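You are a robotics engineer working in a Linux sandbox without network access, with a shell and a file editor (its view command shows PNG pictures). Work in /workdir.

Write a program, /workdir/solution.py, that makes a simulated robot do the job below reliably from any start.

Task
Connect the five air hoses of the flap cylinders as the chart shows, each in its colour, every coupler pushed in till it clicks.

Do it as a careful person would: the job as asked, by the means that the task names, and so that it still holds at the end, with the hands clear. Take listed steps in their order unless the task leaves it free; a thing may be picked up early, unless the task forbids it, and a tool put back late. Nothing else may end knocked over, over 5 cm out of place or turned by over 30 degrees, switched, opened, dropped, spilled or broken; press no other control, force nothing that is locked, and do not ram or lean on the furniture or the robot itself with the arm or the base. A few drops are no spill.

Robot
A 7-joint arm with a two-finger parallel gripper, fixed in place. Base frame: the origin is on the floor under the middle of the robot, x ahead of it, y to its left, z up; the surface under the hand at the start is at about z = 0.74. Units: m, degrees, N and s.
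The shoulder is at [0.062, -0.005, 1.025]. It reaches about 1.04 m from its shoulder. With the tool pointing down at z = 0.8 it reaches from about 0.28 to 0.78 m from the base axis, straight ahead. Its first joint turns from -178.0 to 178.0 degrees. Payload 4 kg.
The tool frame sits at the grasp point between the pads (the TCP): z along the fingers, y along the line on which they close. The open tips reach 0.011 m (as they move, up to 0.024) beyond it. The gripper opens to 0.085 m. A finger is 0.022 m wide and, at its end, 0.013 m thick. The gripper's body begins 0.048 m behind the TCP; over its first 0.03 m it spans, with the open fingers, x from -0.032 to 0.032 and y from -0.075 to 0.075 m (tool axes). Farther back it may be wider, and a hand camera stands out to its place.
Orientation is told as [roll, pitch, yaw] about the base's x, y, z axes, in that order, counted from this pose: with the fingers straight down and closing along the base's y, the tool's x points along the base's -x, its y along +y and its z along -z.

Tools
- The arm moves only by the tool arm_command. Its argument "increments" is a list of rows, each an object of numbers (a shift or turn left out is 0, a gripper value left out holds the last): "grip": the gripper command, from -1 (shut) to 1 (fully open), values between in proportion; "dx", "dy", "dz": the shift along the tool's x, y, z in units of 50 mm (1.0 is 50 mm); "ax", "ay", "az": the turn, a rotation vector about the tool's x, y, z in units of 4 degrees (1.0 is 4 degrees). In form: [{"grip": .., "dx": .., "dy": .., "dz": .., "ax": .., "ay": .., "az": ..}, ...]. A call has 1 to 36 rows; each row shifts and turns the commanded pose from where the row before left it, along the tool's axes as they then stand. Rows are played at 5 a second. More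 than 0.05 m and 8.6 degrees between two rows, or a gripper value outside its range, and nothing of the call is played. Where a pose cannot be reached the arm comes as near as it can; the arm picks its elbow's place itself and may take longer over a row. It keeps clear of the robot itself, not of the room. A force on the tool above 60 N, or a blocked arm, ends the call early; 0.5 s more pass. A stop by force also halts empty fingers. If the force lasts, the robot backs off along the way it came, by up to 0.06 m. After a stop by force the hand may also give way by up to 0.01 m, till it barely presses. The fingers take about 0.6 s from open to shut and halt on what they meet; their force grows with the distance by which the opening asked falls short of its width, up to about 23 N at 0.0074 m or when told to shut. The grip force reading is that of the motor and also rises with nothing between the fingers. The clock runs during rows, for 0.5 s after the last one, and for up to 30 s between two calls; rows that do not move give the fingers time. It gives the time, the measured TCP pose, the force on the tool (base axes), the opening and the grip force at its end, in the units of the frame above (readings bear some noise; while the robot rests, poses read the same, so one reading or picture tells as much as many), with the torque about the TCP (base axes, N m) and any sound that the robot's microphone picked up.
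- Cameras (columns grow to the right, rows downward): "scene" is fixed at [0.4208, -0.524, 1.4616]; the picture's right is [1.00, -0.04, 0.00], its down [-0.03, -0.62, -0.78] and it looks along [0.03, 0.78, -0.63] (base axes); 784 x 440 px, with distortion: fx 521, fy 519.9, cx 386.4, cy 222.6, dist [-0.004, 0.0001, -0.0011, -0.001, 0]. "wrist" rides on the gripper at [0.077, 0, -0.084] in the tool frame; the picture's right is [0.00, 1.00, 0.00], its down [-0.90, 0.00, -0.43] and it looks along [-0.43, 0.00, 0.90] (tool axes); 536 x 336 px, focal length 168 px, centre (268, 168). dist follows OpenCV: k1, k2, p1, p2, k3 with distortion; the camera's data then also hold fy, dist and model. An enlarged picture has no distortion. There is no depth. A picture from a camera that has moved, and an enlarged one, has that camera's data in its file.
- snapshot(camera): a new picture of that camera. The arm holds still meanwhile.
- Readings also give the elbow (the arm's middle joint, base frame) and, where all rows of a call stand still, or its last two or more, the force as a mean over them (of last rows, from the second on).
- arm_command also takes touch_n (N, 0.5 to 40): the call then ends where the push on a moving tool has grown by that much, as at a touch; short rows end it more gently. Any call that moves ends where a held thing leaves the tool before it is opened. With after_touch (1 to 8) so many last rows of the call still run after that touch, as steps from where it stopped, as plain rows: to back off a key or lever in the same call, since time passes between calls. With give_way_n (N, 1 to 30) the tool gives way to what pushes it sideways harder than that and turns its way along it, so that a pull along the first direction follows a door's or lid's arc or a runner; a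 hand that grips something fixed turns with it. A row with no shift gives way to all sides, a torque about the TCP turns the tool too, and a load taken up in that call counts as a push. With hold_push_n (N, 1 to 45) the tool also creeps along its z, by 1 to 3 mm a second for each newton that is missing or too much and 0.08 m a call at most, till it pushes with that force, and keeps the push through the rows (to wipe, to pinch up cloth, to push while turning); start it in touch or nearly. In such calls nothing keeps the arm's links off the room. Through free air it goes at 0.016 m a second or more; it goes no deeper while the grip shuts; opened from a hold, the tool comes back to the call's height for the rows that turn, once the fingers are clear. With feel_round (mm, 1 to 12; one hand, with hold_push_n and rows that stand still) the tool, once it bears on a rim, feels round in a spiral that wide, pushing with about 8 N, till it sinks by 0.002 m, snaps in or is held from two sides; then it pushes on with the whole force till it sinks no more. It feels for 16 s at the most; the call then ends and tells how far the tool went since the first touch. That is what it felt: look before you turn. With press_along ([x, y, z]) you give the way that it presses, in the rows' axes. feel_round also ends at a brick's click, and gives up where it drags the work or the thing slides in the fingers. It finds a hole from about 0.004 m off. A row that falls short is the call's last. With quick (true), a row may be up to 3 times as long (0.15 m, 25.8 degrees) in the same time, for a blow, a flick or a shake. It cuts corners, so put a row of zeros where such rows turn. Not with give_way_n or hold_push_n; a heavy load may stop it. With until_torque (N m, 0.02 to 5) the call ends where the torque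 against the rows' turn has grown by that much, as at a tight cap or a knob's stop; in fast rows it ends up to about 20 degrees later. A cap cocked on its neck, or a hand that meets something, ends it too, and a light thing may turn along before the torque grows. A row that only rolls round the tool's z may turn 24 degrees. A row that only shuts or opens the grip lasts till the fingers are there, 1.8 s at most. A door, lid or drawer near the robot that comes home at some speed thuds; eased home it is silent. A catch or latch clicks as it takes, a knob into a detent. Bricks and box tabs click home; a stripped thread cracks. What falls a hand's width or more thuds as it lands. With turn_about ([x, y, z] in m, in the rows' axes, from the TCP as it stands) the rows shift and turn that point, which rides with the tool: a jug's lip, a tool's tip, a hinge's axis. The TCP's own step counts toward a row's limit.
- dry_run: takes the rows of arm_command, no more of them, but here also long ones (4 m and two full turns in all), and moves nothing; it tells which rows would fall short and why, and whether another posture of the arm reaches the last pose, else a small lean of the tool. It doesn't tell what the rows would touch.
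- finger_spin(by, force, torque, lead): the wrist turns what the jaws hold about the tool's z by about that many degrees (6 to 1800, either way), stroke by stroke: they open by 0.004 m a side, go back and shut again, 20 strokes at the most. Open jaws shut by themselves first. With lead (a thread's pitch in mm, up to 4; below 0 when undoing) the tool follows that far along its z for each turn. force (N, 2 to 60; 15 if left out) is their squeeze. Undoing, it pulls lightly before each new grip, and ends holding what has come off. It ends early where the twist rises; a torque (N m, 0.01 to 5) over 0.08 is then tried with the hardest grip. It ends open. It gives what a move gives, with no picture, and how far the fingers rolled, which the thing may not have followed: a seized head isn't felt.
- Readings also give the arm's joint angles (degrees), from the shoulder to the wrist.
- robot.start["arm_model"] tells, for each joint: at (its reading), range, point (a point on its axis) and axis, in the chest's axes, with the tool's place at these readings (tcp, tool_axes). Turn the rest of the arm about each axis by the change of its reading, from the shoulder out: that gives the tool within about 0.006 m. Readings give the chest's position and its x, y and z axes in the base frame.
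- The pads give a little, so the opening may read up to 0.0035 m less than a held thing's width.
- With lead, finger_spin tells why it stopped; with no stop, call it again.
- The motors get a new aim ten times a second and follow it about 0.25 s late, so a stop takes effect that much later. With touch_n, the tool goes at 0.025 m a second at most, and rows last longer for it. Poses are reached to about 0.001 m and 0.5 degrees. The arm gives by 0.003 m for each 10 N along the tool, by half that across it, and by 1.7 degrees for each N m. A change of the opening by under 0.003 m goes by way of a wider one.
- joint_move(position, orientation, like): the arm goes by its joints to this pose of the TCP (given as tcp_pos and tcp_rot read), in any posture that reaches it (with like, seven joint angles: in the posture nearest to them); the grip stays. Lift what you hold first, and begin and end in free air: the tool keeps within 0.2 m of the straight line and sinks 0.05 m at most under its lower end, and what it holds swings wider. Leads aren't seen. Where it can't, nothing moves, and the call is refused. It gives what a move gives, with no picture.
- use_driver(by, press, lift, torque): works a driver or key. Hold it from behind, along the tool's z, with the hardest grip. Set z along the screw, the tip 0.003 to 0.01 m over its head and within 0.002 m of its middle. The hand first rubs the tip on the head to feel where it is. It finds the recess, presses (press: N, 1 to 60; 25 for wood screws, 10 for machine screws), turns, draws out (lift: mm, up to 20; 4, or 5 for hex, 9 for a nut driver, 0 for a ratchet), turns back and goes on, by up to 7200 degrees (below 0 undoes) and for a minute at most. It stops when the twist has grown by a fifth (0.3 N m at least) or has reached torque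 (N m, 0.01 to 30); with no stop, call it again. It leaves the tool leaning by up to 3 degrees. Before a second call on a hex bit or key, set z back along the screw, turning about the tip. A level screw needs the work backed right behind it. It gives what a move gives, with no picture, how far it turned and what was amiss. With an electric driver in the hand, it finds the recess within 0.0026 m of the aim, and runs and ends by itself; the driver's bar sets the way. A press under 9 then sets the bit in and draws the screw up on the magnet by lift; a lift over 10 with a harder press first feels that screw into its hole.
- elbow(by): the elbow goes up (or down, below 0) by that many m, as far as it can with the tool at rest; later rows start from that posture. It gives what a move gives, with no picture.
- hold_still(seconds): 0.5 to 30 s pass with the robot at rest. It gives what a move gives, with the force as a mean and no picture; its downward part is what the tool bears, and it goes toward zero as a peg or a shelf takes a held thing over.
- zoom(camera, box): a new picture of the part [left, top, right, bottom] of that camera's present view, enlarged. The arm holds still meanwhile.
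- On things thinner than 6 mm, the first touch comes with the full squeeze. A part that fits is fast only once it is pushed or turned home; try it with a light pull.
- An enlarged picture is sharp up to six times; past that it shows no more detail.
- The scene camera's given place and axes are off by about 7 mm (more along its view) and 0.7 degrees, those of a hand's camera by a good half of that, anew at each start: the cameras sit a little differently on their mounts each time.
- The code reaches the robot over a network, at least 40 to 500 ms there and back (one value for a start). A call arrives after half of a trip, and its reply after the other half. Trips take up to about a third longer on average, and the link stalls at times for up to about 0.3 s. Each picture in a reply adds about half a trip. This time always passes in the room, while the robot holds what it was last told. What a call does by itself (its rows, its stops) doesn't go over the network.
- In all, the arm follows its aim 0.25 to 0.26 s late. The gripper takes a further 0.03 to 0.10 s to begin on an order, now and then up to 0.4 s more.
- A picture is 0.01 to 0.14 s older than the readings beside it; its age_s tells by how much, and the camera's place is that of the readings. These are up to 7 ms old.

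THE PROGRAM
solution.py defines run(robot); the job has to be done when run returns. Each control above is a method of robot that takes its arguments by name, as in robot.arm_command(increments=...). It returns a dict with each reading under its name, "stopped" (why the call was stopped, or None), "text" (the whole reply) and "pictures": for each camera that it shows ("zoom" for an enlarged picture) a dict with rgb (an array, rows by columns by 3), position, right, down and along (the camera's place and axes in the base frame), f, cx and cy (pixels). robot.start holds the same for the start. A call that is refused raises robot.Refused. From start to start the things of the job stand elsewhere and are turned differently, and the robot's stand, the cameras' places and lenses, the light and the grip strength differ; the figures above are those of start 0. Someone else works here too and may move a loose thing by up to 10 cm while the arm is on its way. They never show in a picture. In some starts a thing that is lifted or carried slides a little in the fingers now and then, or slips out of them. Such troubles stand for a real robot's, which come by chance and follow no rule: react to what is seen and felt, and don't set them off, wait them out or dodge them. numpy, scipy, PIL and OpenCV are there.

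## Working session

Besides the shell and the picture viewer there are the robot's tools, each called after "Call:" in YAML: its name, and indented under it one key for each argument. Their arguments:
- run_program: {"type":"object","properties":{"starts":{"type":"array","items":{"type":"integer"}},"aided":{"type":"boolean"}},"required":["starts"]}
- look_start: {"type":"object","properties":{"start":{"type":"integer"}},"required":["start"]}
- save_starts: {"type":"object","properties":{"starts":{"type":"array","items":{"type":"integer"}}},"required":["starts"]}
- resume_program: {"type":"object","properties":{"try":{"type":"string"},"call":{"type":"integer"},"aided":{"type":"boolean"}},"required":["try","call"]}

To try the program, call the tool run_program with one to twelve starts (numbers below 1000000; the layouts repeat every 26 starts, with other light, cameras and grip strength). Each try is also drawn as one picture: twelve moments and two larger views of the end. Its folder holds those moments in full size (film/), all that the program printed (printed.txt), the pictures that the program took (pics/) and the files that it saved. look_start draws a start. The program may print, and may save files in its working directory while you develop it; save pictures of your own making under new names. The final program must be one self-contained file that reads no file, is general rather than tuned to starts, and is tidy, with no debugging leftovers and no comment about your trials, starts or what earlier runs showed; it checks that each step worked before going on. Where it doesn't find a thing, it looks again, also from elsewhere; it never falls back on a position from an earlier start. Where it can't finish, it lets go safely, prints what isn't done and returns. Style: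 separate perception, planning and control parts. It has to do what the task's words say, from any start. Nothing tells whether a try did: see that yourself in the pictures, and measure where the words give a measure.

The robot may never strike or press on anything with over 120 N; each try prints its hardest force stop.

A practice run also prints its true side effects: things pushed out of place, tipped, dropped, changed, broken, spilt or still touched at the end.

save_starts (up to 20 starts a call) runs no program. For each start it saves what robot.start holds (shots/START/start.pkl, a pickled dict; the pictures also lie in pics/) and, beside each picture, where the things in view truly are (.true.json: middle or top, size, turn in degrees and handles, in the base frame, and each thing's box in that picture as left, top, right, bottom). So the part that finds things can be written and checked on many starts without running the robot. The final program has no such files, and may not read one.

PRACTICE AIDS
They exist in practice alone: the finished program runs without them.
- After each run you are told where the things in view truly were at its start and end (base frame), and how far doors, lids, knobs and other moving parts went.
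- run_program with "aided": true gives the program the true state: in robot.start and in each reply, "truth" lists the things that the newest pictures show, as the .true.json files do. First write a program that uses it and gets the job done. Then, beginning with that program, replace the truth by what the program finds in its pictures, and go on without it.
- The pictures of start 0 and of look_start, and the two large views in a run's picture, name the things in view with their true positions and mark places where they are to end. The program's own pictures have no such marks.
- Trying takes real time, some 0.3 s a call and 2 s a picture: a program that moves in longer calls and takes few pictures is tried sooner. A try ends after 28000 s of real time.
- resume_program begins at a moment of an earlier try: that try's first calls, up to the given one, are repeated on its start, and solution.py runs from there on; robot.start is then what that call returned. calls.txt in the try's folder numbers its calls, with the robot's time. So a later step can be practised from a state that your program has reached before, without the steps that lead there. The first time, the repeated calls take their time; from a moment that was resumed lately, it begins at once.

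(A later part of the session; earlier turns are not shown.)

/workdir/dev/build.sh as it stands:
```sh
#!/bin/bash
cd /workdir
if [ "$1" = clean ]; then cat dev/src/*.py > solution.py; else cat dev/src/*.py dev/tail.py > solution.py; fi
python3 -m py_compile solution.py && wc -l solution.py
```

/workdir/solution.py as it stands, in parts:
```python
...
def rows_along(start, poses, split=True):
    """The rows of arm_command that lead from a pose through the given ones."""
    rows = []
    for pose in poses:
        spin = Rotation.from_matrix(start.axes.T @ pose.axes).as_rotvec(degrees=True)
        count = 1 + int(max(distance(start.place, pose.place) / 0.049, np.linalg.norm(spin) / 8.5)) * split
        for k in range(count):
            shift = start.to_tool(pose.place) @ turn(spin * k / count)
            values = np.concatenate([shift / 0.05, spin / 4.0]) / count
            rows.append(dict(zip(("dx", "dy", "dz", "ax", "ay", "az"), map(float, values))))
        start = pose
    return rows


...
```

Call:
run_program:
  starts: [201,227]
  aided: true

```text
start 201: the program ran to its end; ended at 735 s after 312 calls; force stops 0; side effects: none; picture: runs/032_start201/film.png
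truly, at the start (base frame, m): air hose middle [0.134, 0.487, 0.744]; hose coupler middle [0.019, 0.637, 0.747], turned 57.0 degrees; hose coupler middle [0.229, 0.324, 0.747], turned -159.0 degrees; air hose middle [0.207, 0.425, 0.746]; hose coupler middle [0.053, 0.535, 0.747], turned -120.0 degrees; hose coupler middle [0.35, 0.3, 0.747], turned 45.0 degrees; air hose middle [0.263, 0.484, 0.744]; hose coupler middle [0.129, 0.618, 0.747], turned 46.0 degrees; hose coupler middle [0.391, 0.344, 0.747], turned -138.0 degrees; air hose middle [0.603, 0.127, 0.744]; hose coupler middle [0.476, 0.268, 0.747], turned 48.0 degrees; hose coupler middle [0.722, -0.021, 0.747], turned -143.0 degrees; air hose middle [0.536, 0.058, 0.744]; hose coupler middle [0.373, 0.155, 0.747], turned 60.0 degrees; hose coupler middle [0.694, -0.047, 0.747], turned -123.0 degrees
truly, at the end (base frame, m): air hose middle [0.437, 0.487, 0.893]; hose coupler middle [0.413, 0.576, 0.801], turned 114.0 degrees; hose coupler middle [0.463, 0.393, 0.801], turned -100.0 degrees; air hose middle [0.391, 0.471, 0.898]; hose coupler middle [0.432, 0.424, 0.801], turned -97.0 degrees; hose coupler middle [0.332, 0.523, 0.801], turned 114.0 degrees; air hose middle [0.325, 0.535, 0.889]; hose coupler middle [0.247, 0.608, 0.801], turned 67.0 degrees; hose coupler middle [0.401, 0.455, 0.801], turned -100.0 degrees; air hose middle [0.561, 0.304, 0.901]; hose coupler middle [0.525, 0.33, 0.801], turned 79.0 degrees; hose coupler middle [0.594, 0.262, 0.801], turned -99.0 degrees; air hose middle [0.587, 0.268, 0.876]; hose coupler middle [0.494, 0.361, 0.801], turned 29.0 degrees; hose coupler middle [0.678, 0.177, 0.801], turned 178.0 degrees
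found the rig from 28 sightings of its ports
the chart shows: red hose from IN to AIR; yellow hose from left ROD to A; yellow hose from C to right ROD; blue hose from left REAR to B; blue hose from D to right REAR
a red coupler clicked into IN
a red coupler clicked into AIR
a blue coupler clicked into left REAR
a blue coupler clicked into B
a yellow coupler clicked into A
a yellow coupler clicked into left ROD
a blue coupler clicked into right REAR
a blue coupler clicked into D
a yellow coupler clicked into C
a yellow coupler clicked into right ROD
done: all five hoses are connected

start 227: the program ran to its end; ended at 713 s after 314 calls; force stops 0; side effects: none; picture: runs/032_start227/film.png
truly, at the start (base frame, m): air hose middle [0.134, 0.487, 0.744]; hose coupler middle [0.019, 0.637, 0.747], turned 57.0 degrees; hose coupler middle [0.229, 0.324, 0.747], turned -159.0 degrees; air hose middle [0.207, 0.425, 0.746]; hose coupler middle [0.053, 0.535, 0.747], turned -120.0 degrees; hose coupler middle [0.35, 0.3, 0.747], turned 45.0 degrees; air hose middle [0.263, 0.484, 0.744]; hose coupler middle [0.129, 0.618, 0.747], turned 46.0 degrees; hose coupler middle [0.391, 0.344, 0.747], turned -138.0 degrees; air hose middle [0.603, 0.127, 0.744]; hose coupler middle [0.476, 0.268, 0.747], turned 48.0 degrees; hose coupler middle [0.722, -0.021, 0.747], turned -143.0 degrees; air hose middle [0.536, 0.058, 0.744]; hose coupler middle [0.373, 0.155, 0.747], turned 60.0 degrees; hose coupler middle [0.694, -0.047, 0.747], turned -123.0 degrees
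truly, at the end (base frame, m): air hose middle [0.436, 0.486, 0.894]; hose coupler middle [0.413, 0.576, 0.801], turned 108.0 degrees; hose coupler middle [0.463, 0.392, 0.801], turned -94.0 degrees; air hose middle [0.388, 0.472, 0.899]; hose coupler middle [0.432, 0.424, 0.801], turned -65.0 degrees; hose coupler middle [0.333, 0.523, 0.801], turned 120.0 degrees; air hose middle [0.324, 0.534, 0.889]; hose coupler middle [0.247, 0.608, 0.801], turned 66.0 degrees; hose coupler middle [0.401, 0.455, 0.801], turned -103.0 degrees; air hose middle [0.561, 0.304, 0.901]; hose coupler middle [0.525, 0.33, 0.801], turned 64.0 degrees; hose coupler middle [0.594, 0.261, 0.801], turned -95.0 degrees; air hose middle [0.587, 0.268, 0.877]; hose coupler middle [0.494, 0.361, 0.801], turned 25.0 degrees; hose coupler middle [0.678, 0.177, 0.801], turned -176.0 degrees
found the rig from 30 sightings of its ports
the chart shows: red hose from IN to AIR; yellow hose from left ROD to A; yellow hose from C to right ROD; blue hose from left REAR to B; blue hose from D to right REAR
a red coupler clicked into IN
a red coupler clicked into AIR
a blue coupler clicked into left REAR
a blue coupler clicked into B
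a yellow coupler clicked into A
a yellow coupler clicked into left ROD
a blue coupler clicked into right REAR
a blue coupler clicked into D
a yellow coupler clicked into C
a yellow coupler clicked into right ROD
done: all five hoses are connected
```

```bash
cd /workdir && cp dev/final_candidate_2.py solution.py; for r in runs/032_*; do echo $r; grep -a "begin" $r/log.txt | tail -1 | cut -c1-150; grep -a -A24 WATCH $r/log.txt | grep -av "zoom" | sed -E 's/ j \[[^]]*\]//; s/arm_command//; s/ +/ /g' | cut -c1-200; done
```

```text
runs/032_start201
[279 669s] begin cpu 0.0 yellow->right ROD hd 20 from [0.284, -0.061, -0.032] lean 45 op 0.032 tilt 14 wind 88 turn -40 cost 0.2 (g 0.0) #0
runs/032_start227
[282 651s] begin cpu 0.0 yellow->right ROD hd 20 from [0.273, -0.058, -0.032] lean 45 op 0.032 tilt 13 wind 88 turn -36 cost 0.2 (g 0.0) #0
```

```bash
cd /workdir && cat >> dev/sabotage4.py <<'E'
_next = next_links
def next_links(links, bench):
    due = _next(links, bench)
    return [l for l in due if l.colour == "yellow"] or due
E
dev/build.sh && cat dev/sabotage4.py >> solution.py
```

```text
2234 solution.py
```

Call:
run_program:
  starts: [201,227,208]
  aided: true

```text
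start 201: the program ran to its end; ended at 388 s after 176 calls; force stops 0; side effects: none; picture: runs/033_start201/film.png
truly, at the start (base frame, m): air hose middle [0.134, 0.487, 0.744]; hose coupler middle [0.019, 0.637, 0.747], turned 57.0 degrees; hose coupler middle [0.229, 0.324, 0.747], turned -159.0 degrees; air hose middle [0.207, 0.425, 0.746]; hose coupler middle [0.053, 0.535, 0.747], turned -120.0 degrees; hose coupler middle [0.35, 0.3, 0.747], turned 45.0 degrees; air hose middle [0.263, 0.484, 0.744]; hose coupler middle [0.129, 0.618, 0.747], turned 46.0 degrees; hose coupler middle [0.391, 0.344, 0.747], turned -138.0 degrees; air hose middle [0.603, 0.127, 0.744]; hose coupler middle [0.476, 0.268, 0.747], turned 48.0 degrees; hose coupler middle [0.722, -0.021, 0.747], turned -143.0 degrees; air hose middle [0.536, 0.058, 0.744]; hose coupler middle [0.373, 0.155, 0.747], turned 60.0 degrees; hose coupler middle [0.694, -0.047, 0.747], turned -123.0 degrees
truly, at the end (base frame, m): air hose middle [0.437, 0.488, 0.893]; hose coupler middle [0.413, 0.576, 0.801], turned 105.0 degrees; hose coupler middle [0.463, 0.393, 0.801], turned -93.0 degrees; air hose middle [0.349, 0.407, 0.853]; hose coupler middle [0.332, 0.523, 0.801], turned 170.0 degrees; hose coupler middle [0.377, 0.264, 0.758], turned 27.0 degrees; air hose middle [0.327, 0.538, 0.889]; hose coupler middle [0.248, 0.608, 0.801], turned 61.0 degrees; hose coupler middle [0.401, 0.455, 0.802], turned -101.0 degrees; air hose middle [0.603, 0.127, 0.744]; hose coupler middle [0.476, 0.268, 0.747], turned 48.0 degrees; air hose middle [0.536, 0.058, 0.744]; hose coupler middle [0.373, 0.155, 0.747], turned 60.0 degrees; hose coupler middle [0.694, -0.047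, 0.747], turned -123.0 degrees
found the rig from 28 sightings of its ports
the chart shows: red hose from IN to AIR; yellow hose from left ROD to A; yellow hose from C to right ROD; blue hose from left REAR to B; blue hose from D to right REAR
a red coupler clicked into IN
a red coupler clicked into AIR
a yellow coupler clicked into A
a yellow coupler clicked into left ROD
a blue coupler clicked into left REAR
watched

start 227: the program ran to its end; ended at 385 s after 178 calls; force stops 0; side effects: none; picture: runs/033_start227/film.png
truly, at the start (base frame, m): air hose middle [0.134, 0.487, 0.744]; hose coupler middle [0.019, 0.637, 0.747], turned 57.0 degrees; hose coupler middle [0.229, 0.324, 0.747], turned -159.0 degrees; air hose middle [0.207, 0.425, 0.746]; hose coupler middle [0.053, 0.535, 0.747], turned -120.0 degrees; hose coupler middle [0.35, 0.3, 0.747], turned 45.0 degrees; air hose middle [0.263, 0.484, 0.744]; hose coupler middle [0.129, 0.618, 0.747], turned 46.0 degrees; hose coupler middle [0.391, 0.344, 0.747], turned -138.0 degrees; air hose middle [0.603, 0.127, 0.744]; hose coupler middle [0.476, 0.268, 0.747], turned 48.0 degrees; hose coupler middle [0.722, -0.021, 0.747], turned -143.0 degrees; air hose middle [0.536, 0.058, 0.744]; hose coupler middle [0.373, 0.155, 0.747], turned 60.0 degrees; hose coupler middle [0.694, -0.047, 0.747], turned -123.0 degrees
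truly, at the end (base frame, m): air hose middle [0.436, 0.486, 0.893]; hose coupler middle [0.413, 0.576, 0.801], turned 91.0 degrees; hose coupler middle [0.463, 0.392, 0.801], turned -93.0 degrees; air hose middle [0.347, 0.41, 0.855]; hose coupler middle [0.332, 0.524, 0.801], turned 164.0 degrees; hose coupler middle [0.386, 0.274, 0.759], turned 37.0 degrees; air hose middle [0.326, 0.537, 0.889]; hose coupler middle [0.247, 0.608, 0.801], turned 54.0 degrees; hose coupler middle [0.401, 0.455, 0.801], turned -91.0 degrees; air hose middle [0.603, 0.127, 0.744]; hose coupler middle [0.476, 0.268, 0.747], turned 48.0 degrees; hose coupler middle [0.722, -0.021, 0.747], turned -143.0 degrees; air hose middle [0.536, 0.058, 0.744]; hose coupler middle [0.373, 0.155, 0.747], turned 60.0 degrees; hose coupler middle [0.694, -0.047, 0.747], turned -123.0 degrees
found the rig from 30 sightings of its ports
the chart shows: red hose from IN to AIR; yellow hose from left ROD to A; yellow hose from C to right ROD; blue hose from left REAR to B; blue hose from D to right REAR
a red coupler clicked into IN
a red coupler clicked into AIR
a yellow coupler clicked into A
a yellow coupler clicked into left ROD
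a blue coupler clicked into left REAR
watched

start 208: the program ran to its end; ended at 408 s after 187 calls; force stops 0; side effects: none; picture: runs/033_start208/film.png
truly, at the start (base frame, m): air hose middle [0.185, 0.451, 0.744]; hose coupler middle [0.052, 0.586, 0.747], turned 49.0 degrees; hose coupler middle [0.311, 0.309, 0.747], turned -139.0 degrees; air hose middle [0.245, 0.457, 0.744]; hose coupler middle [0.106, 0.586, 0.747], turned 54.0 degrees; hose coupler middle [0.379, 0.322, 0.747], turned -138.0 degrees; air hose middle [0.386, 0.419, 0.744]; hose coupler middle [0.24, 0.54, 0.747], turned 53.0 degrees; hose coupler middle [0.529, 0.294, 0.747], turned -134.0 degrees; air hose middle [0.542, 0.119, 0.745]; hose coupler middle [0.452, 0.286, 0.747], turned 29.0 degrees; hose coupler middle [0.616, -0.055, 0.747], turned -158.0 degrees; air hose middle [0.616, 0.084, 0.744]; hose coupler middle [0.474, 0.209, 0.747], turned 53.0 degrees; hose coupler middle [0.747, -0.054, 0.747], turned -143.0 degrees
truly, at the end (base frame, m): air hose middle [0.507, 0.487, 0.893]; hose coupler middle [0.484, 0.576, 0.801], turned 93.0 degrees; hose coupler middle [0.534, 0.393, 0.801], turned -88.0 degrees; air hose middle [0.447, 0.424, 0.86]; hose coupler middle [0.404, 0.523, 0.801], turned -4.0 degrees; hose coupler middle [0.457, 0.295, 0.759], turned -146.0 degrees; air hose middle [0.399, 0.533, 0.889]; hose coupler middle [0.318, 0.608, 0.801], turned -2.0 degrees; hose coupler middle [0.471, 0.454, 0.801], turned -143.0 degrees; air hose middle [0.546, 0.12, 0.745]; hose coupler middle [0.471, 0.295, 0.747], turned 21.0 degrees; hose coupler middle [0.617, -0.056, 0.747], turned -156.0 degrees; air hose middle [0.616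, 0.084, 0.744]; hose coupler middle [0.475, 0.209, 0.747], turned 56.0 degrees; hose coupler middle [0.747, -0.054, 0.747], turned -145.0 degrees
found the rig from 30 sightings of its ports
the chart shows: red hose from IN to AIR; yellow hose from left ROD to A; yellow hose from C to right ROD; blue hose from left REAR to B; blue hose from D to right REAR
a red coupler clicked into IN
a red coupler clicked into AIR
a yellow coupler clicked into left ROD
a yellow coupler clicked into A
a blue coupler clicked into left REAR
watched
```

```bash
cd /workdir && cp dev/final_candidate_2.py solution.py; for r in runs/033_*; do echo $r; grep -a "begin" $r/log.txt | tail -1 | cut -c1-150; grep -a -A24 WATCH $r/log.txt | grep -av "zoom" | sed -E 's/ j \[[^]]*\]//; s/arm_command//; s/ +/ /g' | cut -c1-170; done
```

```text
runs/033_start201
[141 342s] begin cpu 0.0 blue->left REAR hd -60 from [-0.385, -0.12, -0.042] lean 45 op 0.032 tilt 45 wind 249 turn 32 cost -4.7 (g 0.1) #0
[156 367s] WATCH left REAR -0.011157224
[158 368s] . 2 {'touch_n': 5.0} [0.309, 0.5296, 0.8159] [-0.0, -45.0, -15.0] F [0.4, -0.1, -0.1] op 0.0259 gf 0.1 
[160 370s] . 2 {'touch_n': 5.0} [0.2988, 0.5333, 0.8334] [0.0, -45.0, -15.0] F [-0.3, 0.2, -0.3] op 0.0256 gf 0.0 
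[162 372s] . 2 {'touch_n': 5.0} [0.2879, 0.5369, 0.8452] [2.0, -44.0, -15.0] F [0.6, 0.7, -0.6] op 0.0256 gf 0.0 
[164 374s] . 2 {'touch_n': 5.0} [0.2745, 0.537, 0.8606] [2.0, -42.0, -15.0] F [-1.7, -0.2, -0.3] op 0.026 gf 0.1 
[166 377s] . 2 {'touch_n': 5.0} [0.261, 0.5398, 0.8779] [3.0, -41.0, -15.0] F [-0.5, -0.2, 0.4] op 0.0256 gf 0.1 
[168 379s] . 2 {'touch_n': 5.0} [0.2464, 0.542, 0.897] [5.0, -38.0, -14.0] F [-0.4, 0.3, 0.3] op 0.0263 gf 0.1 
[170 381s] . 2 {'touch_n': 5.0} [0.2302, 0.5402, 0.9179] [7.0, -35.0, -14.0] F [0.2, 0.9, 0.0] op 0.0263 gf 0.1 
[172 383s] . 2 {'touch_n': 5.0} [0.2144, 0.5428, 0.941] [8.0, -31.0, -14.0] F [0.6, 0.6, 0.0] op 0.0259 gf 0.1 
[174 386s] . 2 {'touch_n': 5.0} [0.2036, 0.5384, 0.9628] [11.0, -28.0, -13.0] F [0.4, -1.1, 0.1] op 0.0259 gf 0.1 
[176 388s] . 7 {} [0.1491, 0.5258, 1.0618] [15.0, -22.0, -12.0] F [-0.3, 0.0, -0.4] op 0.0259 gf 0.1 
runs/033_start208
[149 356s] begin cpu 0.0 blue->left REAR hd -50 from [-0.439, -0.166, -0.042] lean 38 op 0.032 tilt 38 wind 250 turn 39 cost -4.1 (g 0.1) #0
[167 386s] WATCH left REAR -0.007991886
[169 387s] . 2 {'touch_n': 5.0} [0.3768, 0.5256, 0.8134] [-0.0, -52.0, -5.0] F [-0.7, 0.4, 0.2] op 0.0256 gf 0.2 
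[171 389s] . 2 {'touch_n': 5.0} [0.3672, 0.5272, 0.8304] [-0.0, -52.0, -5.0] F [0.9, -0.1, 0.0] op 0.0256 gf 0.0 
[173 391s] . 2 {'touch_n': 5.0} [0.3536, 0.5283, 0.8409] [-0.0, -51.0, -4.0] F [0.1, 0.0, 0.0] op 0.0256 gf 0.0 
[175 394s] . 2 {'touch_n': 5.0} [0.3399, 0.5303, 0.8538] [1.0, -49.0, -5.0] F [1.1, 0.0, -0.3] op 0.0256 gf 0.0 
[177 396s] . 2 {'touch_n': 5.0} [0.3223, 0.5275, 0.8689] [2.0, -47.0, -5.0] F [-0.7, 0.8, 0.3] op 0.0256 gf 0.2 
[179 398s] . 2 {'touch_n': 5.0} [0.3042, 0.5294, 0.8858] [3.0, -44.0, -4.0] F [0.2, -0.2, 0.3] op 0.0256 gf 0.0 
[181 400s] . 2 {'touch_n': 5.0} [0.288, 0.5279, 0.9063] [5.0, -42.0, -4.0] F [0.8, -0.7, 0.6] op 0.0256 gf 0.1 
[183 403s] . 2 {'touch_n': 5.0} [0.2692, 0.5262, 0.9282] [6.0, -38.0, -3.0] F [0.0, -0.5, 0.0] op 0.0256 gf 0.1 
[185 405s] . 2 {'touch_n': 5.0} [0.2541, 0.5242, 0.9516] [8.0, -35.0, -3.0] F [0.2, 0.1, -0.2] op 0.0256 gf 0.1 
[187 408s] . 7 {} [0.1953, 0.5063, 1.0456] [11.0, -28.0, -2.0] F [0.8, -0.3, -0.7] op 0.0256 gf 0.0 
runs/033_start227
[140 339s] begin cpu 0.0 blue->left REAR hd -70 from [-0.361, -0.118, -0.042] lean 45 op 0.032 tilt 45 wind 253 turn 22 cost -4.4 (g 0.1) #0
[158 366s] WATCH left REAR -0.012339061
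[160 367s] . 2 {'touch_n': 5.0} [0.3084, 0.5343, 0.8161] [0.0, -47.0, -25.0] F [-0.4, 0.1, 0.4] op 0.0256 gf 0.1 
[162 369s] . 2 {'touch_n': 5.0} [0.2999, 0.5387, 0.8343] [2.0, -46.0, -26.0] F [0.3, -0.4, -0.5] op 0.0256 gf 0.0 
[164 371s] . 2 {'touch_n': 5.0} [0.2888, 0.5424, 0.8443] [2.0, -45.0, -25.0] F [-0.1, -1.4, -0.6] op 0.0256 gf 0.1 
[166 373s] . 2 {'touch_n': 5.0} [0.2768, 0.5471, 0.8592] [4.0, -43.0, -26.0] F [0.2, -0.7, -0.2] op 0.0256 gf 0.0 
[168 375s] . 2 {'touch_n': 5.0} [0.2631, 0.5524, 0.8747] [5.0, -41.0, -25.0] F [-0.4, 0.1, 0.1] op 0.0256 gf 0.0 
[170 377s] . 2 {'touch_n': 5.0} [0.2496, 0.5553, 0.8939] [6.0, -38.0, -25.0] F [-0.3, -1.0, 0.3] op 0.0256 gf 0.1 
[172 379s] . 2 {'touch_n': 5.0} [0.2352, 0.5565, 0.9131] [8.0, -34.0, -24.0] F [-0.3, -0.1, -0.2] op 0.0256 gf 0.1 
[174 381s] . 2 {'touch_n': 5.0} [0.2232, 0.5584, 0.9344] [10.0, -31.0, -24.0] F [-0.3, 0.6, -0.2] op 0.0256 gf 0.0 
[176 383s] . 2 {'touch_n': 5.0} [0.2089, 0.5594, 0.958] [12.0, -27.0, -23.0] F [-0.8, 0.1, 1.0] op 0.0256 gf 0.1 
[178 385s] . 7 {} [0.1616, 0.5485, 1.0547] [17.0, -20.0, -21.0] F [-1.2, -0.9, 0.6] op 0.0256 gf 0.1 
```

```bash
cd /workdir && ls dev dev/src && cat dev/build.sh && md5sum solution.py dev/final_candidate_2.py && wc -l dev/src/* && ls runs | tail -5
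```

```text
dev:
a.png
b.png
base.py
build.sh
c.png
cal0.pkl
cal4.pkl
collect.py
exp1.py
final_candidate_1.py
final_candidate_2.py
keep_201
lg.sh
mont.py
p1.py
p2.py
p3.py
p4.py
p5.py
p6.py
pat.py
pk.py
probe.py
sabotage.py
sabotage2.py
sabotage3.py
sabotage4.py
sm.sh
src
src_013
src_019
src_023
src_candidate_1
src_candidate_2
sv.py
t1.py
t10.py
t11.py
t12.py
t13.py
t14.py
t15.py
t16.py
t17.py
t18.py
t19.py
t2.py
t20.py
t21.py
t22.py
t23.py
t3.py
t30.py
t31.py
t32.py
t33.py
t34.py
t35.py
t36.py
t37.py
t38.py
t39.py
t4.py
t40.py
t41.py
t42.py
t43.py
t44.py
t45.py
t46.py
t47.py
t48.py
t49.py
t5.py
t50.py
t51.py
t52.py
t53.py
t54.py
t6.py
t60.py
t61.py
t62.py
t63.py
t7.py
t8.py
t9.py
tail.py
util.py

dev/src:
10_base.py
20_view.py
30_coupler.py
40_room.py
45_joints.py
50_path.py
55_grasp.py
60_arm.py
65_scout.py
70_hand.py
80_job.py
#!/bin/bash
cd /workdir
if [ "$1" = clean ]; then cat dev/src/*.py > solution.py; else cat dev/src/*.py dev/tail.py > solution.py; fi
python3 -m py_compile solution.py && wc -l solution.py
1f166cbf3604e0f919396ee9dd8e1db6  solution.py
1f166cbf3604e0f919396ee9dd8e1db6  dev/final_candidate_2.py
   304 dev/src/10_base.py
   303 dev/src/20_view.py
   345 dev/src/30_coupler.py
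   131 dev/src/40_room.py
    77 dev/src/45_joints.py
   105 dev/src/50_path.py
   416 dev/src/55_grasp.py
   137 dev/src/60_arm.py
    82 dev/src/65_scout.py
   179 dev/src/70_hand.py
    64 dev/src/80_job.py
  2143 total
032_start201
032_start227
033_start201
033_start208
033_start227
```

```bash
cd /workdir && cat dev/src/60_arm.py dev/src/65_scout.py dev/src/70_hand.py dev/src/80_job.py
```

```text
# ======================================================================================
# Control: the arm
# ======================================================================================

class Setback(Exception):
    """A step didn't work and may be tried anew."""


def rows_along(start, poses, split=True):
    """The rows of arm_command that lead from a pose through the given ones."""
    rows = []
    for pose in poses:
        spin = Rotation.from_matrix(start.axes.T @ pose.axes).as_rotvec(degrees=True)
        count = 1 + int(max(distance(start.place, pose.place) / 0.049, np.linalg.norm(spin) / 8.5)) * split
        for k in range(count):
            shift = start.to_tool(pose.place) @ turn(spin * k / count)
            values = np.concatenate([shift / 0.05, spin / 4.0]) / count
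            rows.append(dict(zip(("dx", "dy", "dz", "ax", "ay", "az"), map(float, values))))
        start = pose
    return rows


class Arm:
    """Moves the robot, takes its pictures and keeps its last readings and what it has heard."""

    def __init__(self, robot):
        self.robot, self.linkage = robot, Linkage(robot.start)
        self.mount, self.tint = np.zeros(6), None
        self.clicks = self.pops = 0
        self.reply = robot.start

    def call(self, control, **arguments):
        reply = getattr(self.robot, control)(**arguments)
        heard = " ".join(line for line in reply["text"].splitlines() if line.startswith("heard"))
        self.clicks += heard.count("snap") + heard.count("click")
        self.pops += heard.count("pop")
        if "tcp_pos" in reply:
            self.reply = reply
        return reply

    @property
    def pose(self):
        return Pose.read(self.reply)

    @property
    def opening(self):
        return self.reply["opening"]

    @property
    def force(self):
        return np.array(self.reply["force"])

    def holds(self, width):
        return abs(self.opening - width + 0.0005) < 0.003

    def set_opening(self, width):
        self.call("arm_command", increments=[{"grip": float(np.clip(2 * width / FULL_OPENING - 1, -1.0, 1.0))}])

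    def play(self, poses, **options):
        """Goes through the poses, one a row. Tells whether it got to the last."""
        rows = rows_along(self.pose, poses) + [{}]
        for first in range(0, len(rows), 36):
            reply = self.call("arm_command", increments=rows[first:first + 36], **options)
            if reply["stopped"] or "out of reach" in reply["text"]:
                return False
        return True

    def go(self, goal, step=0.02, turn_step=6.0):
        return self.play(path(self.pose, goal, step=step, turn_step=turn_step))

    def align(self, point, goal, within):
        """Shifts the hand till the readings put a point of the tool frame at a goal near by."""
        for gain in (0.8, 0.6, 0.6):
            lacking = goal - self.pose.to_base(point)
            if np.linalg.norm(lacking * [1, 1, 0.4]) > within:
                self.play([self.pose.shifted(gain * lacking)])

    def creep(self, shift, force, step=0.002):
        """Goes straight by a shift. Tells whether a push of that force stopped it."""
        count = int(np.ceil(np.linalg.norm(shift) / step))
        self.play([self.pose.shifted(shift * k / count) for k in range(1, count + 1)], touch_n=force)
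        return bool(self.reply["stopped"])

    def can_follow(self, poses):
        """Whether the arm can go through the poses from where it is."""
        picked = [poses[k] for k in np.unique(np.linspace(0, len(poses) - 1, 36).round().astype(int))]
        try:
            return "short" not in self.call("dry_run", increments=rows_along(self.pose, picked, split=False))["text"]
        except self.robot.Refused:
            return False

    def withdraw(self):
        """Draws the hand back from the things and up."""
        if self.pose.place[2] < SAFE_HEIGHT - 0.01:
            self.play(retreat(self.pose)[1:])
        for _ in range(2):
            if self.pose.place[2] < SAFE_HEIGHT - 0.01:
                self.go(clear_of_shoulder(self.pose.shifted((SAFE_HEIGHT - self.pose.place[2]) * UP)))

    def move_joints(self, posture):
        goal = self.linkage.place(posture)[0]
        angles = Rotation.from_matrix(goal.axes @ TOOL_DOWN).as_euler("xyz", degrees=True)
        try:
            return not self.call("joint_move", position=goal.place.tolist(), orientation=angles.tolist(),
                                 like=posture.tolist())["stopped"]
        except self.robot.Refused:
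            return False

    def swing_to(self, posture):
        """Goes into a posture in free air; where there is no way, it sets out anew from above the bench."""
        if self.move_joints(posture):
            return True
        joints = self.reply["joint angles"]
        above = raised_posture(30.0, (joints[6] + posture[6]) / 2)
        if not self.move_joints(above):
            place, yaw = self.linkage.place(above)[0].place, self.pose.yaw_and_swing()[0]
            self.go(Pose.compose(place, yaw, np.zeros(3)), 0.04, 8.0)
        return self.move_joints(posture)

    def look(self, point, zoom):
        """A picture of the wrist camera, enlarged around a point."""
        right, down, along = (self.pose.axes @ CAMERA_AXES).T
        camera = View({**self.robot.start["pictures"]["wrist"], "position": self.pose.to_base(CAMERA_PLACE),
                       "right": right, "down": down, "along": along}, self.mount)
        size = np.array([camera.width, camera.height])
        half = np.ceil(size / zoom / 2)
        middle = np.clip(camera.project(point).round(), half, size - half)
        box = [int(k) for k in (*(middle - half), *(middle + half))]
        return View(self.call("zoom", camera="wrist", box=box)["pictures"]["zoom"], self.mount, self.tint)

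    def views_of(self, rig, target, slants, span, zoom, **options):
        """Pictures of a place in the rig's frame along several lines of sight."""
        target = rig.to_base(target)
        postures = viewpoints(self.linkage, rig, target, slants, span, **options)
        return [self.look(target, zoom) for posture in postures if self.swing_to(posture)]


# ======================================================================================
# Control: looking about
# ======================================================================================

# For measuring the rig: where to look (u, v), with which yaw and at which slant.
RIG_LOOKS = ((-0.19, 0.03, -35, 35), (-0.19, 0.03, -90, 0), (0.0, 0.0, 180, 0),
             (0.2, 0.0, 90, 0), (0.2, 0.0, 10, 35), (0.0, 0.0, 45, 35))
# For reading the chart: the slant, the zoom and where to look next (u) if no line is seen.
CHART_LOOKS = (((45, 0), 1.6, -0.2), ((40, 10), 1.9, 0.3), ((52, -10), 1.4, 0.0), ((35, 0), 2.1, 0.0))
SURVEY_SLANTS = (((16, 20), (16, -20), (-16, 0)), ((30, 0), (0, -22), (0, 22)))


def rough_rigs(arm):
    """Rough poses of the rig: from the first pictures, then from new ones with the arm elsewhere."""
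    yield find_plate([View(arm.robot.start["pictures"]["scene"])], NOMINAL_BENCH_HEIGHT)
    for bearing in (40.0, 0.0, 75.0, -45.0):
        if arm.swing_to(raised_posture(bearing)):
            for camera in ("scene", "wrist"):
                yield find_plate([View(arm.call("snapshot", camera=camera)["pictures"][camera])], NOMINAL_BENCH_HEIGHT)


def find_rig(arm):
    """The rig, measured together with the wrist camera's mount and tint."""
    for rough in filter(None, rough_rigs(arm)):
        views = [view for u, v, yaw, slant in RIG_LOOKS for view in arm.views_of(
            rough, [u, v, 0.0], [(slant, 0)], 0.28, 2.0, yaw=yaw, lowest=0.96, above_axis=12.0)]
        rig, mount, sightings = measure_rig(views, rough) if len(views) > 2 else (None, None, 0)
        if sightings >= 15:
            arm.mount, arm.tint = mount, measure_tint(views)
            print(f"found the rig from {sightings} sightings of its ports")
            return rig
    raise Setback("the rig wasn't made out")


def find_links(arm, rig):
    """The links of the chart; where they aren't clear, it looks again at what it saw of them."""
    u = 0.08
    for slant, zoom, elsewhere in CHART_LOOKS:
        for view in arm.views_of(rig, [u, 0.2, 0.09], [slant], 0.5, zoom):
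            lines = chart_lines(view, rig)
            if links := links_of(lines, rig):
                print("the chart shows: " + "; ".join(map(str, links)))
                return links
            u = np.mean([rig.to_rig(ends)[:, 0] for _, ends in lines]) if lines else elsewhere
    raise Setback("the chart wasn't made out")


def survey(arm, bench, place, slants):
    """Looks at a part of the bench and renews what is known of the hoses. Gives those that it saw."""
    views = arm.views_of(bench.rig, [*place, -0.01], slants, 0.44, 1.7)
    found = [hose for colour in COLOURS for hose in find_hoses(views, bench, colour)] if len(views) > 1 else []
    bench.hoses = found + [hose for hose in bench.hoses
                           if np.mean(sum(view.shows(view.project(hose.line)) for view in views) >= 2) < 0.3]
    return found


def search(arm, bench, links):
    """The hose for each link that has one in sight. Looks again, also elsewhere, till one shows a loose coupler."""
    side, done = np.sign(links[0].middle), bench.done_ends(links[0])
    home = (0.4 * PORTS[done[0]][0] + 0.6 * links[0].middle, -0.08) if done else (0.21 * side, -0.12)
    looks = [(home, 0), (home, 1), ((0.36 * side, -0.22), 0), ((-0.21 * side, -0.12), 0), ((0.1 * side, -0.05), 1)]
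    picks = {}
    for count, (place, slants) in enumerate(looks):
        for hose in picks.values():
            place = bench.rig.to_rig(hose.line[[0, -1]]).mean(axis=0)[:2]
        found = survey(arm, bench, place, SURVEY_SLANTS[slants])
        picks = {link: hose for link in links if (hose := hose_for(link, found, bench, anywhere=count > 2))}
        if any(hose.loose or slants and len(hose.line) > 30 for hose in picks.values()):
            break
    return picks


def inspect(arm, bench):
    """Looks at the plugged ports, and counts those as open again whose coupler isn't home."""
    for u in (-0.17, 0.17):
        views = arm.views_of(bench.rig, [u, 0.0, 0.02], ((15, 0), (35, 20), (35, -20)), 0.42, 2.4)
        for port in unseated(views, bench, suspect=arm.pops > 0):
            print(f"the coupler in {port} has come out")
            del bench.plugged[port]
    arm.pops = 0


# ======================================================================================
# Control: handling couplers and hoses
# ======================================================================================

# Where the tip is set down, try by try: ahead of the port's middle and to its left.
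ENTRY_OFFSETS = 0.001 * np.array([(0, 0), (0, 0), (1.3, 0), (-1.3, 0), (0, 1.2), (0, -1.2), (2.6, 0), (-2.6, 0)])


class Hand:
    """Carries out errands."""

    def __init__(self, arm, bench):
        self.arm, self.bench = arm, bench

    def begin(self, choices):
        """Comes down for the first of the errands that the arm can follow. Gives its plan, or None."""
        arm = self.arm
        for errand in choices[:4]:
            if arm.swing_to(errand.posture) and arm.can_follow(errand.way_down + errand.onward):
                arm.set_opening(errand.plan.grasp.opening)
                if not arm.play(errand.way_down):
                    raise Setback("the arm was stopped on its way down")
                return errand.plan
        return None

    def close_on(self, grasp, width):
        """Goes in from the stand-off and shuts the fingers on a thing of that width."""
        arm = self.arm
        if abs(grasp.opening - arm.opening) > 0.003:
            arm.set_opening(grasp.opening)
        arm.go(grasp.backed(0.018), 0.012, 4.0)
        if not arm.creep(grasp.pose.place - arm.pose.place, 4.0, 0.004):
            arm.align(np.zeros(3), grasp.pose.place, 0.0008)
        if distance(arm.pose.place, grasp.pose.place) < 0.0035:
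            arm.set_opening(0.0)
            if arm.holds(width):
                return
            arm.set_opening(grasp.opening)
        arm.go(grasp.backed(STAND_OFF), 0.015)
        raise Setback("the fingers didn't get hold")

    def sight(self, grasp):
        """The coupler as two close pictures show it, the second from the stand-off."""
        arm, coupler, rig = self.arm, grasp.coupler, self.bench.rig
        views = [arm.look(coupler.middle, 3.5)]
        arm.go(grasp.backed(STAND_OFF), 0.025)
        views.append(arm.look(coupler.middle, 4.0))
        seen = fit_coupler(views, coupler)
        if likeness_of(views, seen) < 0.75:
            near = [other for other in find_couplers(views, coupler.colour, rig)
                    if distance(other.middle, coupler.middle) < 0.015 and angle_between(other.axis, coupler.axis) < 35]
            if not near:
                raise Setback("the coupler isn't where it was seen")
            seen = near[0]
        return settled(seen, rig, 0.0015)

    def see_held(self, held, floor=0.0):
        """The coupler in the tool frame as a new picture shows it, if that is clear; None if it has slipped out."""
        if not self.arm.holds(2 * SLEEVE_RADIUS):
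            return None
        view = self.arm.look(self.arm.pose.to_base(held.middle), 4.7)
        fit = fit_held(view, held.in_base(view.tool()), floor)
        return held if fit is None else fit.in_tool(view.tool())

    def tip_depth(self, held, port):
        return self.bench.rig.port(port)[2] - self.arm.pose.to_base(held.at(TIP))[2]

    def push(self, way, forces):
        """Pushes down by a way, with rising force, and eases what presses sideways. Tells whether it clicked."""
        arm, clicks, goal = self.arm, self.arm.clicks, self.arm.pose.place[2] - way
        for force in forces:
            give = max(force - arm.force[2], 2.0) / ARM_STIFFNESS
            ease = arm.force * [1, 1, 0] / SIDE_STIFFNESS * (np.linalg.norm(arm.force[:2]) > 4.0)
            arm.creep(ease - (max(arm.pose.place[2] - goal, 0.0) + give) * UP, 30.0)
            if arm.clicks > clicks:
                return True
        return False

    def regrip(self, point, goal):
        """Loosens the fingers, brings a point of the tool frame to a goal near by and shuts them again."""
        arm = self.arm
        arm.set_opening(0.022)
        if not any(arm.creep(goal - arm.pose.to_base(point), 10.0, 0.005) for _ in range(2)):
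            arm.align(point, goal, 0.0006)
        arm.set_opening(0.0)

    def push_from_behind(self, held, slid, port):
        """For a coupler that has slid in the pads: grips the hose behind it and pushes against its cone.

        Tells whether it clicked; if not, the fingers take the coupler again as they first held it.
        """
        arm, coupler = self.arm, slid.in_base(self.arm.pose)
        lacking = max(TIP - SEATED_HEIGHT - self.tip_depth(slid, port), 0.0)
        self.regrip(np.array([-0.002, 0.0, PAD_END]), coupler.at(CONE_BACK - 0.002))
        if arm.holds(2 * HOSE_RADIUS) and self.push(lacking, (20.0, 26.0, 30.0, 30.0)):
            return True
        self.regrip(held.middle, coupler.middle)
        return False

    def insert(self, held, seating):
        """Sets the nipple into the port and pushes it home. Tells whether it clicked."""
        arm, port, mouth = self.arm, seating.port, self.bench.rig.port(seating.port)
        for ahead, aside in ENTRY_OFFSETS:
            held = self.see_held(held)
            if held is None or seating_of(held, port, seating.heading, Obstacles(self.bench)) is None:
                return False
            aim, clicks = mouth + ahead * level(seating.heading) + aside * level(seating.heading + 90.0), arm.clicks
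            arm.go(upright_pose(held, seating.heading, aim + 0.004 * UP), 0.006, 3.0)
            arm.align(held.at(TIP), aim + 0.0025 * UP, 0.0006)
            arm.creep((self.tip_depth(held, port) - 0.0065) * UP, 6.0, 0.0012)
            if self.tip_depth(held, port) > 0.0018:
                lacking = TIP - SEATED_HEIGHT - self.tip_depth(held, port)
                if arm.clicks > clicks or self.push(lacking, (16.0, 20.0, 24.0)):
                    return True
                slid = self.see_held(held, mouth[2] + 0.001) or held
                if slid is not held and self.tip_depth(slid, port) > 0.005 and self.push_from_behind(held, slid, port):
                    return True
            arm.go(arm.pose.shifted((max(self.tip_depth(held, port), 0.0) + 0.014) * UP), 0.006)
        return False

    def lay_back(self, way):
        """Takes what the fingers still hold back along the way that it came, and lowers it to the bench."""
        arm = self.arm
        if arm.opening > 0.002:
            nearest = int(np.argmin([distance(pose.place, arm.pose.place) for pose in way]))
            arm.play(path(arm.pose, way[nearest], step=0.015) + way[:nearest][::-1], touch_n=12.0)
            arm.creep(-0.11 * UP, 3.0, 0.005)
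        arm.set_opening(0.032)

    def plug(self, plan):
        """Takes the plan's coupler and plugs it in."""
        arm, bench, port = self.arm, self.bench, plan.seating.port
        grasp = adapted(plan.grasp, self.sight(plan.grasp), Obstacles(bench, plan.grasp.coupler))
        if grasp is None:
            raise Setback("there is no room for the fingers")
        self.close_on(grasp, 2 * SLEEVE_RADIUS)
        held, up = grasp.coupler.in_tool(arm.pose), lifted(grasp, bench.rig)
        arm.go(up)
        held = self.see_held(held)
        seating = held and seating_of(held, port, plan.seating.heading, Obstacles(bench))
        carry = seating and plan.carry(bench, arm.pose, held, seating)
        if not (carry and arm.can_follow(carry)):
            self.lay_back([up])
            raise Setback("the coupler can't be brought to its port as it is held")
        if not (arm.play(carry) and self.insert(held, seating)):
            self.lay_back([up, *carry])
            raise Setback(f"the coupler didn't go into {port}")
        bench.plugged[port] = plan.link.colour
        arm.set_opening(RELEASE_OPENING)
        print(f"a {plan.link.colour} coupler clicked into {port}")

    def shift(self, plan):
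        """Lays the end of the plan's hose out in the open."""
        arm = self.arm
        self.close_on(plan.grasp, plan.width)
        carry = plan.carry(self.bench)
        arm.play(carry[:1])
        arrived = arm.play(carry[1:], touch_n=8.0)
        arm.creep(min(plan.goal.place[2] - arm.pose.place[2], -0.002) * UP, 3.0, 0.004)
        arm.set_opening(0.024)
        if not arrived:
            raise Setback(f"the {plan.hose.colour} hose didn't come all the way")
        print(f"laid a {plan.hose.colour} hose out anew")

    def carry_out(self, choices):
        """Carries out the first of the errands that can be begun, and draws back. Tells whether there was one."""
        plan = None
        try:
            if plan := self.begin(choices):
                self.bench.mishaps.append(plan.grasp.coupler.middle)
                (self.plug if isinstance(plan, Plugging) else self.shift)(plan)
                self.bench.mishaps.pop()
        finally:
            if self.arm.opening < 0.016:
                self.arm.set_opening(RELEASE_OPENING)
            self.arm.withdraw()
        return plan is not None


# ======================================================================================
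# Control: the job
# ======================================================================================

POOR_PLAN = 6.0          # the cost above which a hose is first laid out anew
TRIES = (6, 12, 16, 17)  # how many steps may bring a link no further, round by round


def step(arm, bench, links, patient):
    """Plugs in one coupler of one of the links or, where none can be taken well, lays a hose out anew."""
    picks = search(arm, bench, links)
    if not picks:
        raise Setback(f"can't find the {links[0]}")
    if patient:
        picks = {link: hose for link, hose in picks.items() if overhangs(hose, bench.rig)} or picks
    hand = Hand(arm, bench)
    ways = errands([plan for link, hose in picks.items() for plan in pluggings(link, hose, bench)], bench, arm.linkage)
    good = [errand for errand in ways if errand.cost < POOR_PLAN or not patient]
    if hand.carry_out(good):
        return
    shifts = errands([plan for hose in picks.values() for plan in shiftings(hose, bench)], bench, arm.linkage)
    if hand.carry_out(shifts):
        return
    if not hand.carry_out(ways[len(good):]):
        raise Setback(f"no way to take the {links[0]}")


def connect(arm, bench):
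    """Works on the links till all are seen to be done or the tries are used up."""
    def stage(link):
        return link, len(bench.done_ends(link))

    fruitless = Counter()
    for tries in TRIES:
        while due := next_links([link for link in bench.open_links() if fruitless[stage(link)] < tries], bench):
            count, stages = len(bench.plugged), [stage(link) for link in due]
            try:
                step(arm, bench, due, patient=fruitless[stages[0]] % 4 < 3)
            except (Setback, arm.robot.Refused) as setback:
                print(setback)
            if arm.pops:
                inspect(arm, bench)
            if len(bench.plugged) <= count:
                fruitless.update(stages)
        inspect(arm, bench)
        if not bench.open_links():
            return


def run(robot):
    arm = Arm(robot)
    try:
        arm.withdraw()
        rig = find_rig(arm)
        bench = Bench(rig, find_links(arm, rig))
    except (Setback, robot.Refused) as setback:
        print(f"not done: no hose is connected ({setback})")
        return
    try:
        connect(arm, bench)
    except robot.Refused as refusal:
        print(f"the last check of the couplers was cut short ({refusal})")
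    left = bench.open_links()
    print("not done: " + "; ".join(map(str, left)) if left else "done: all five hoses are connected")
```

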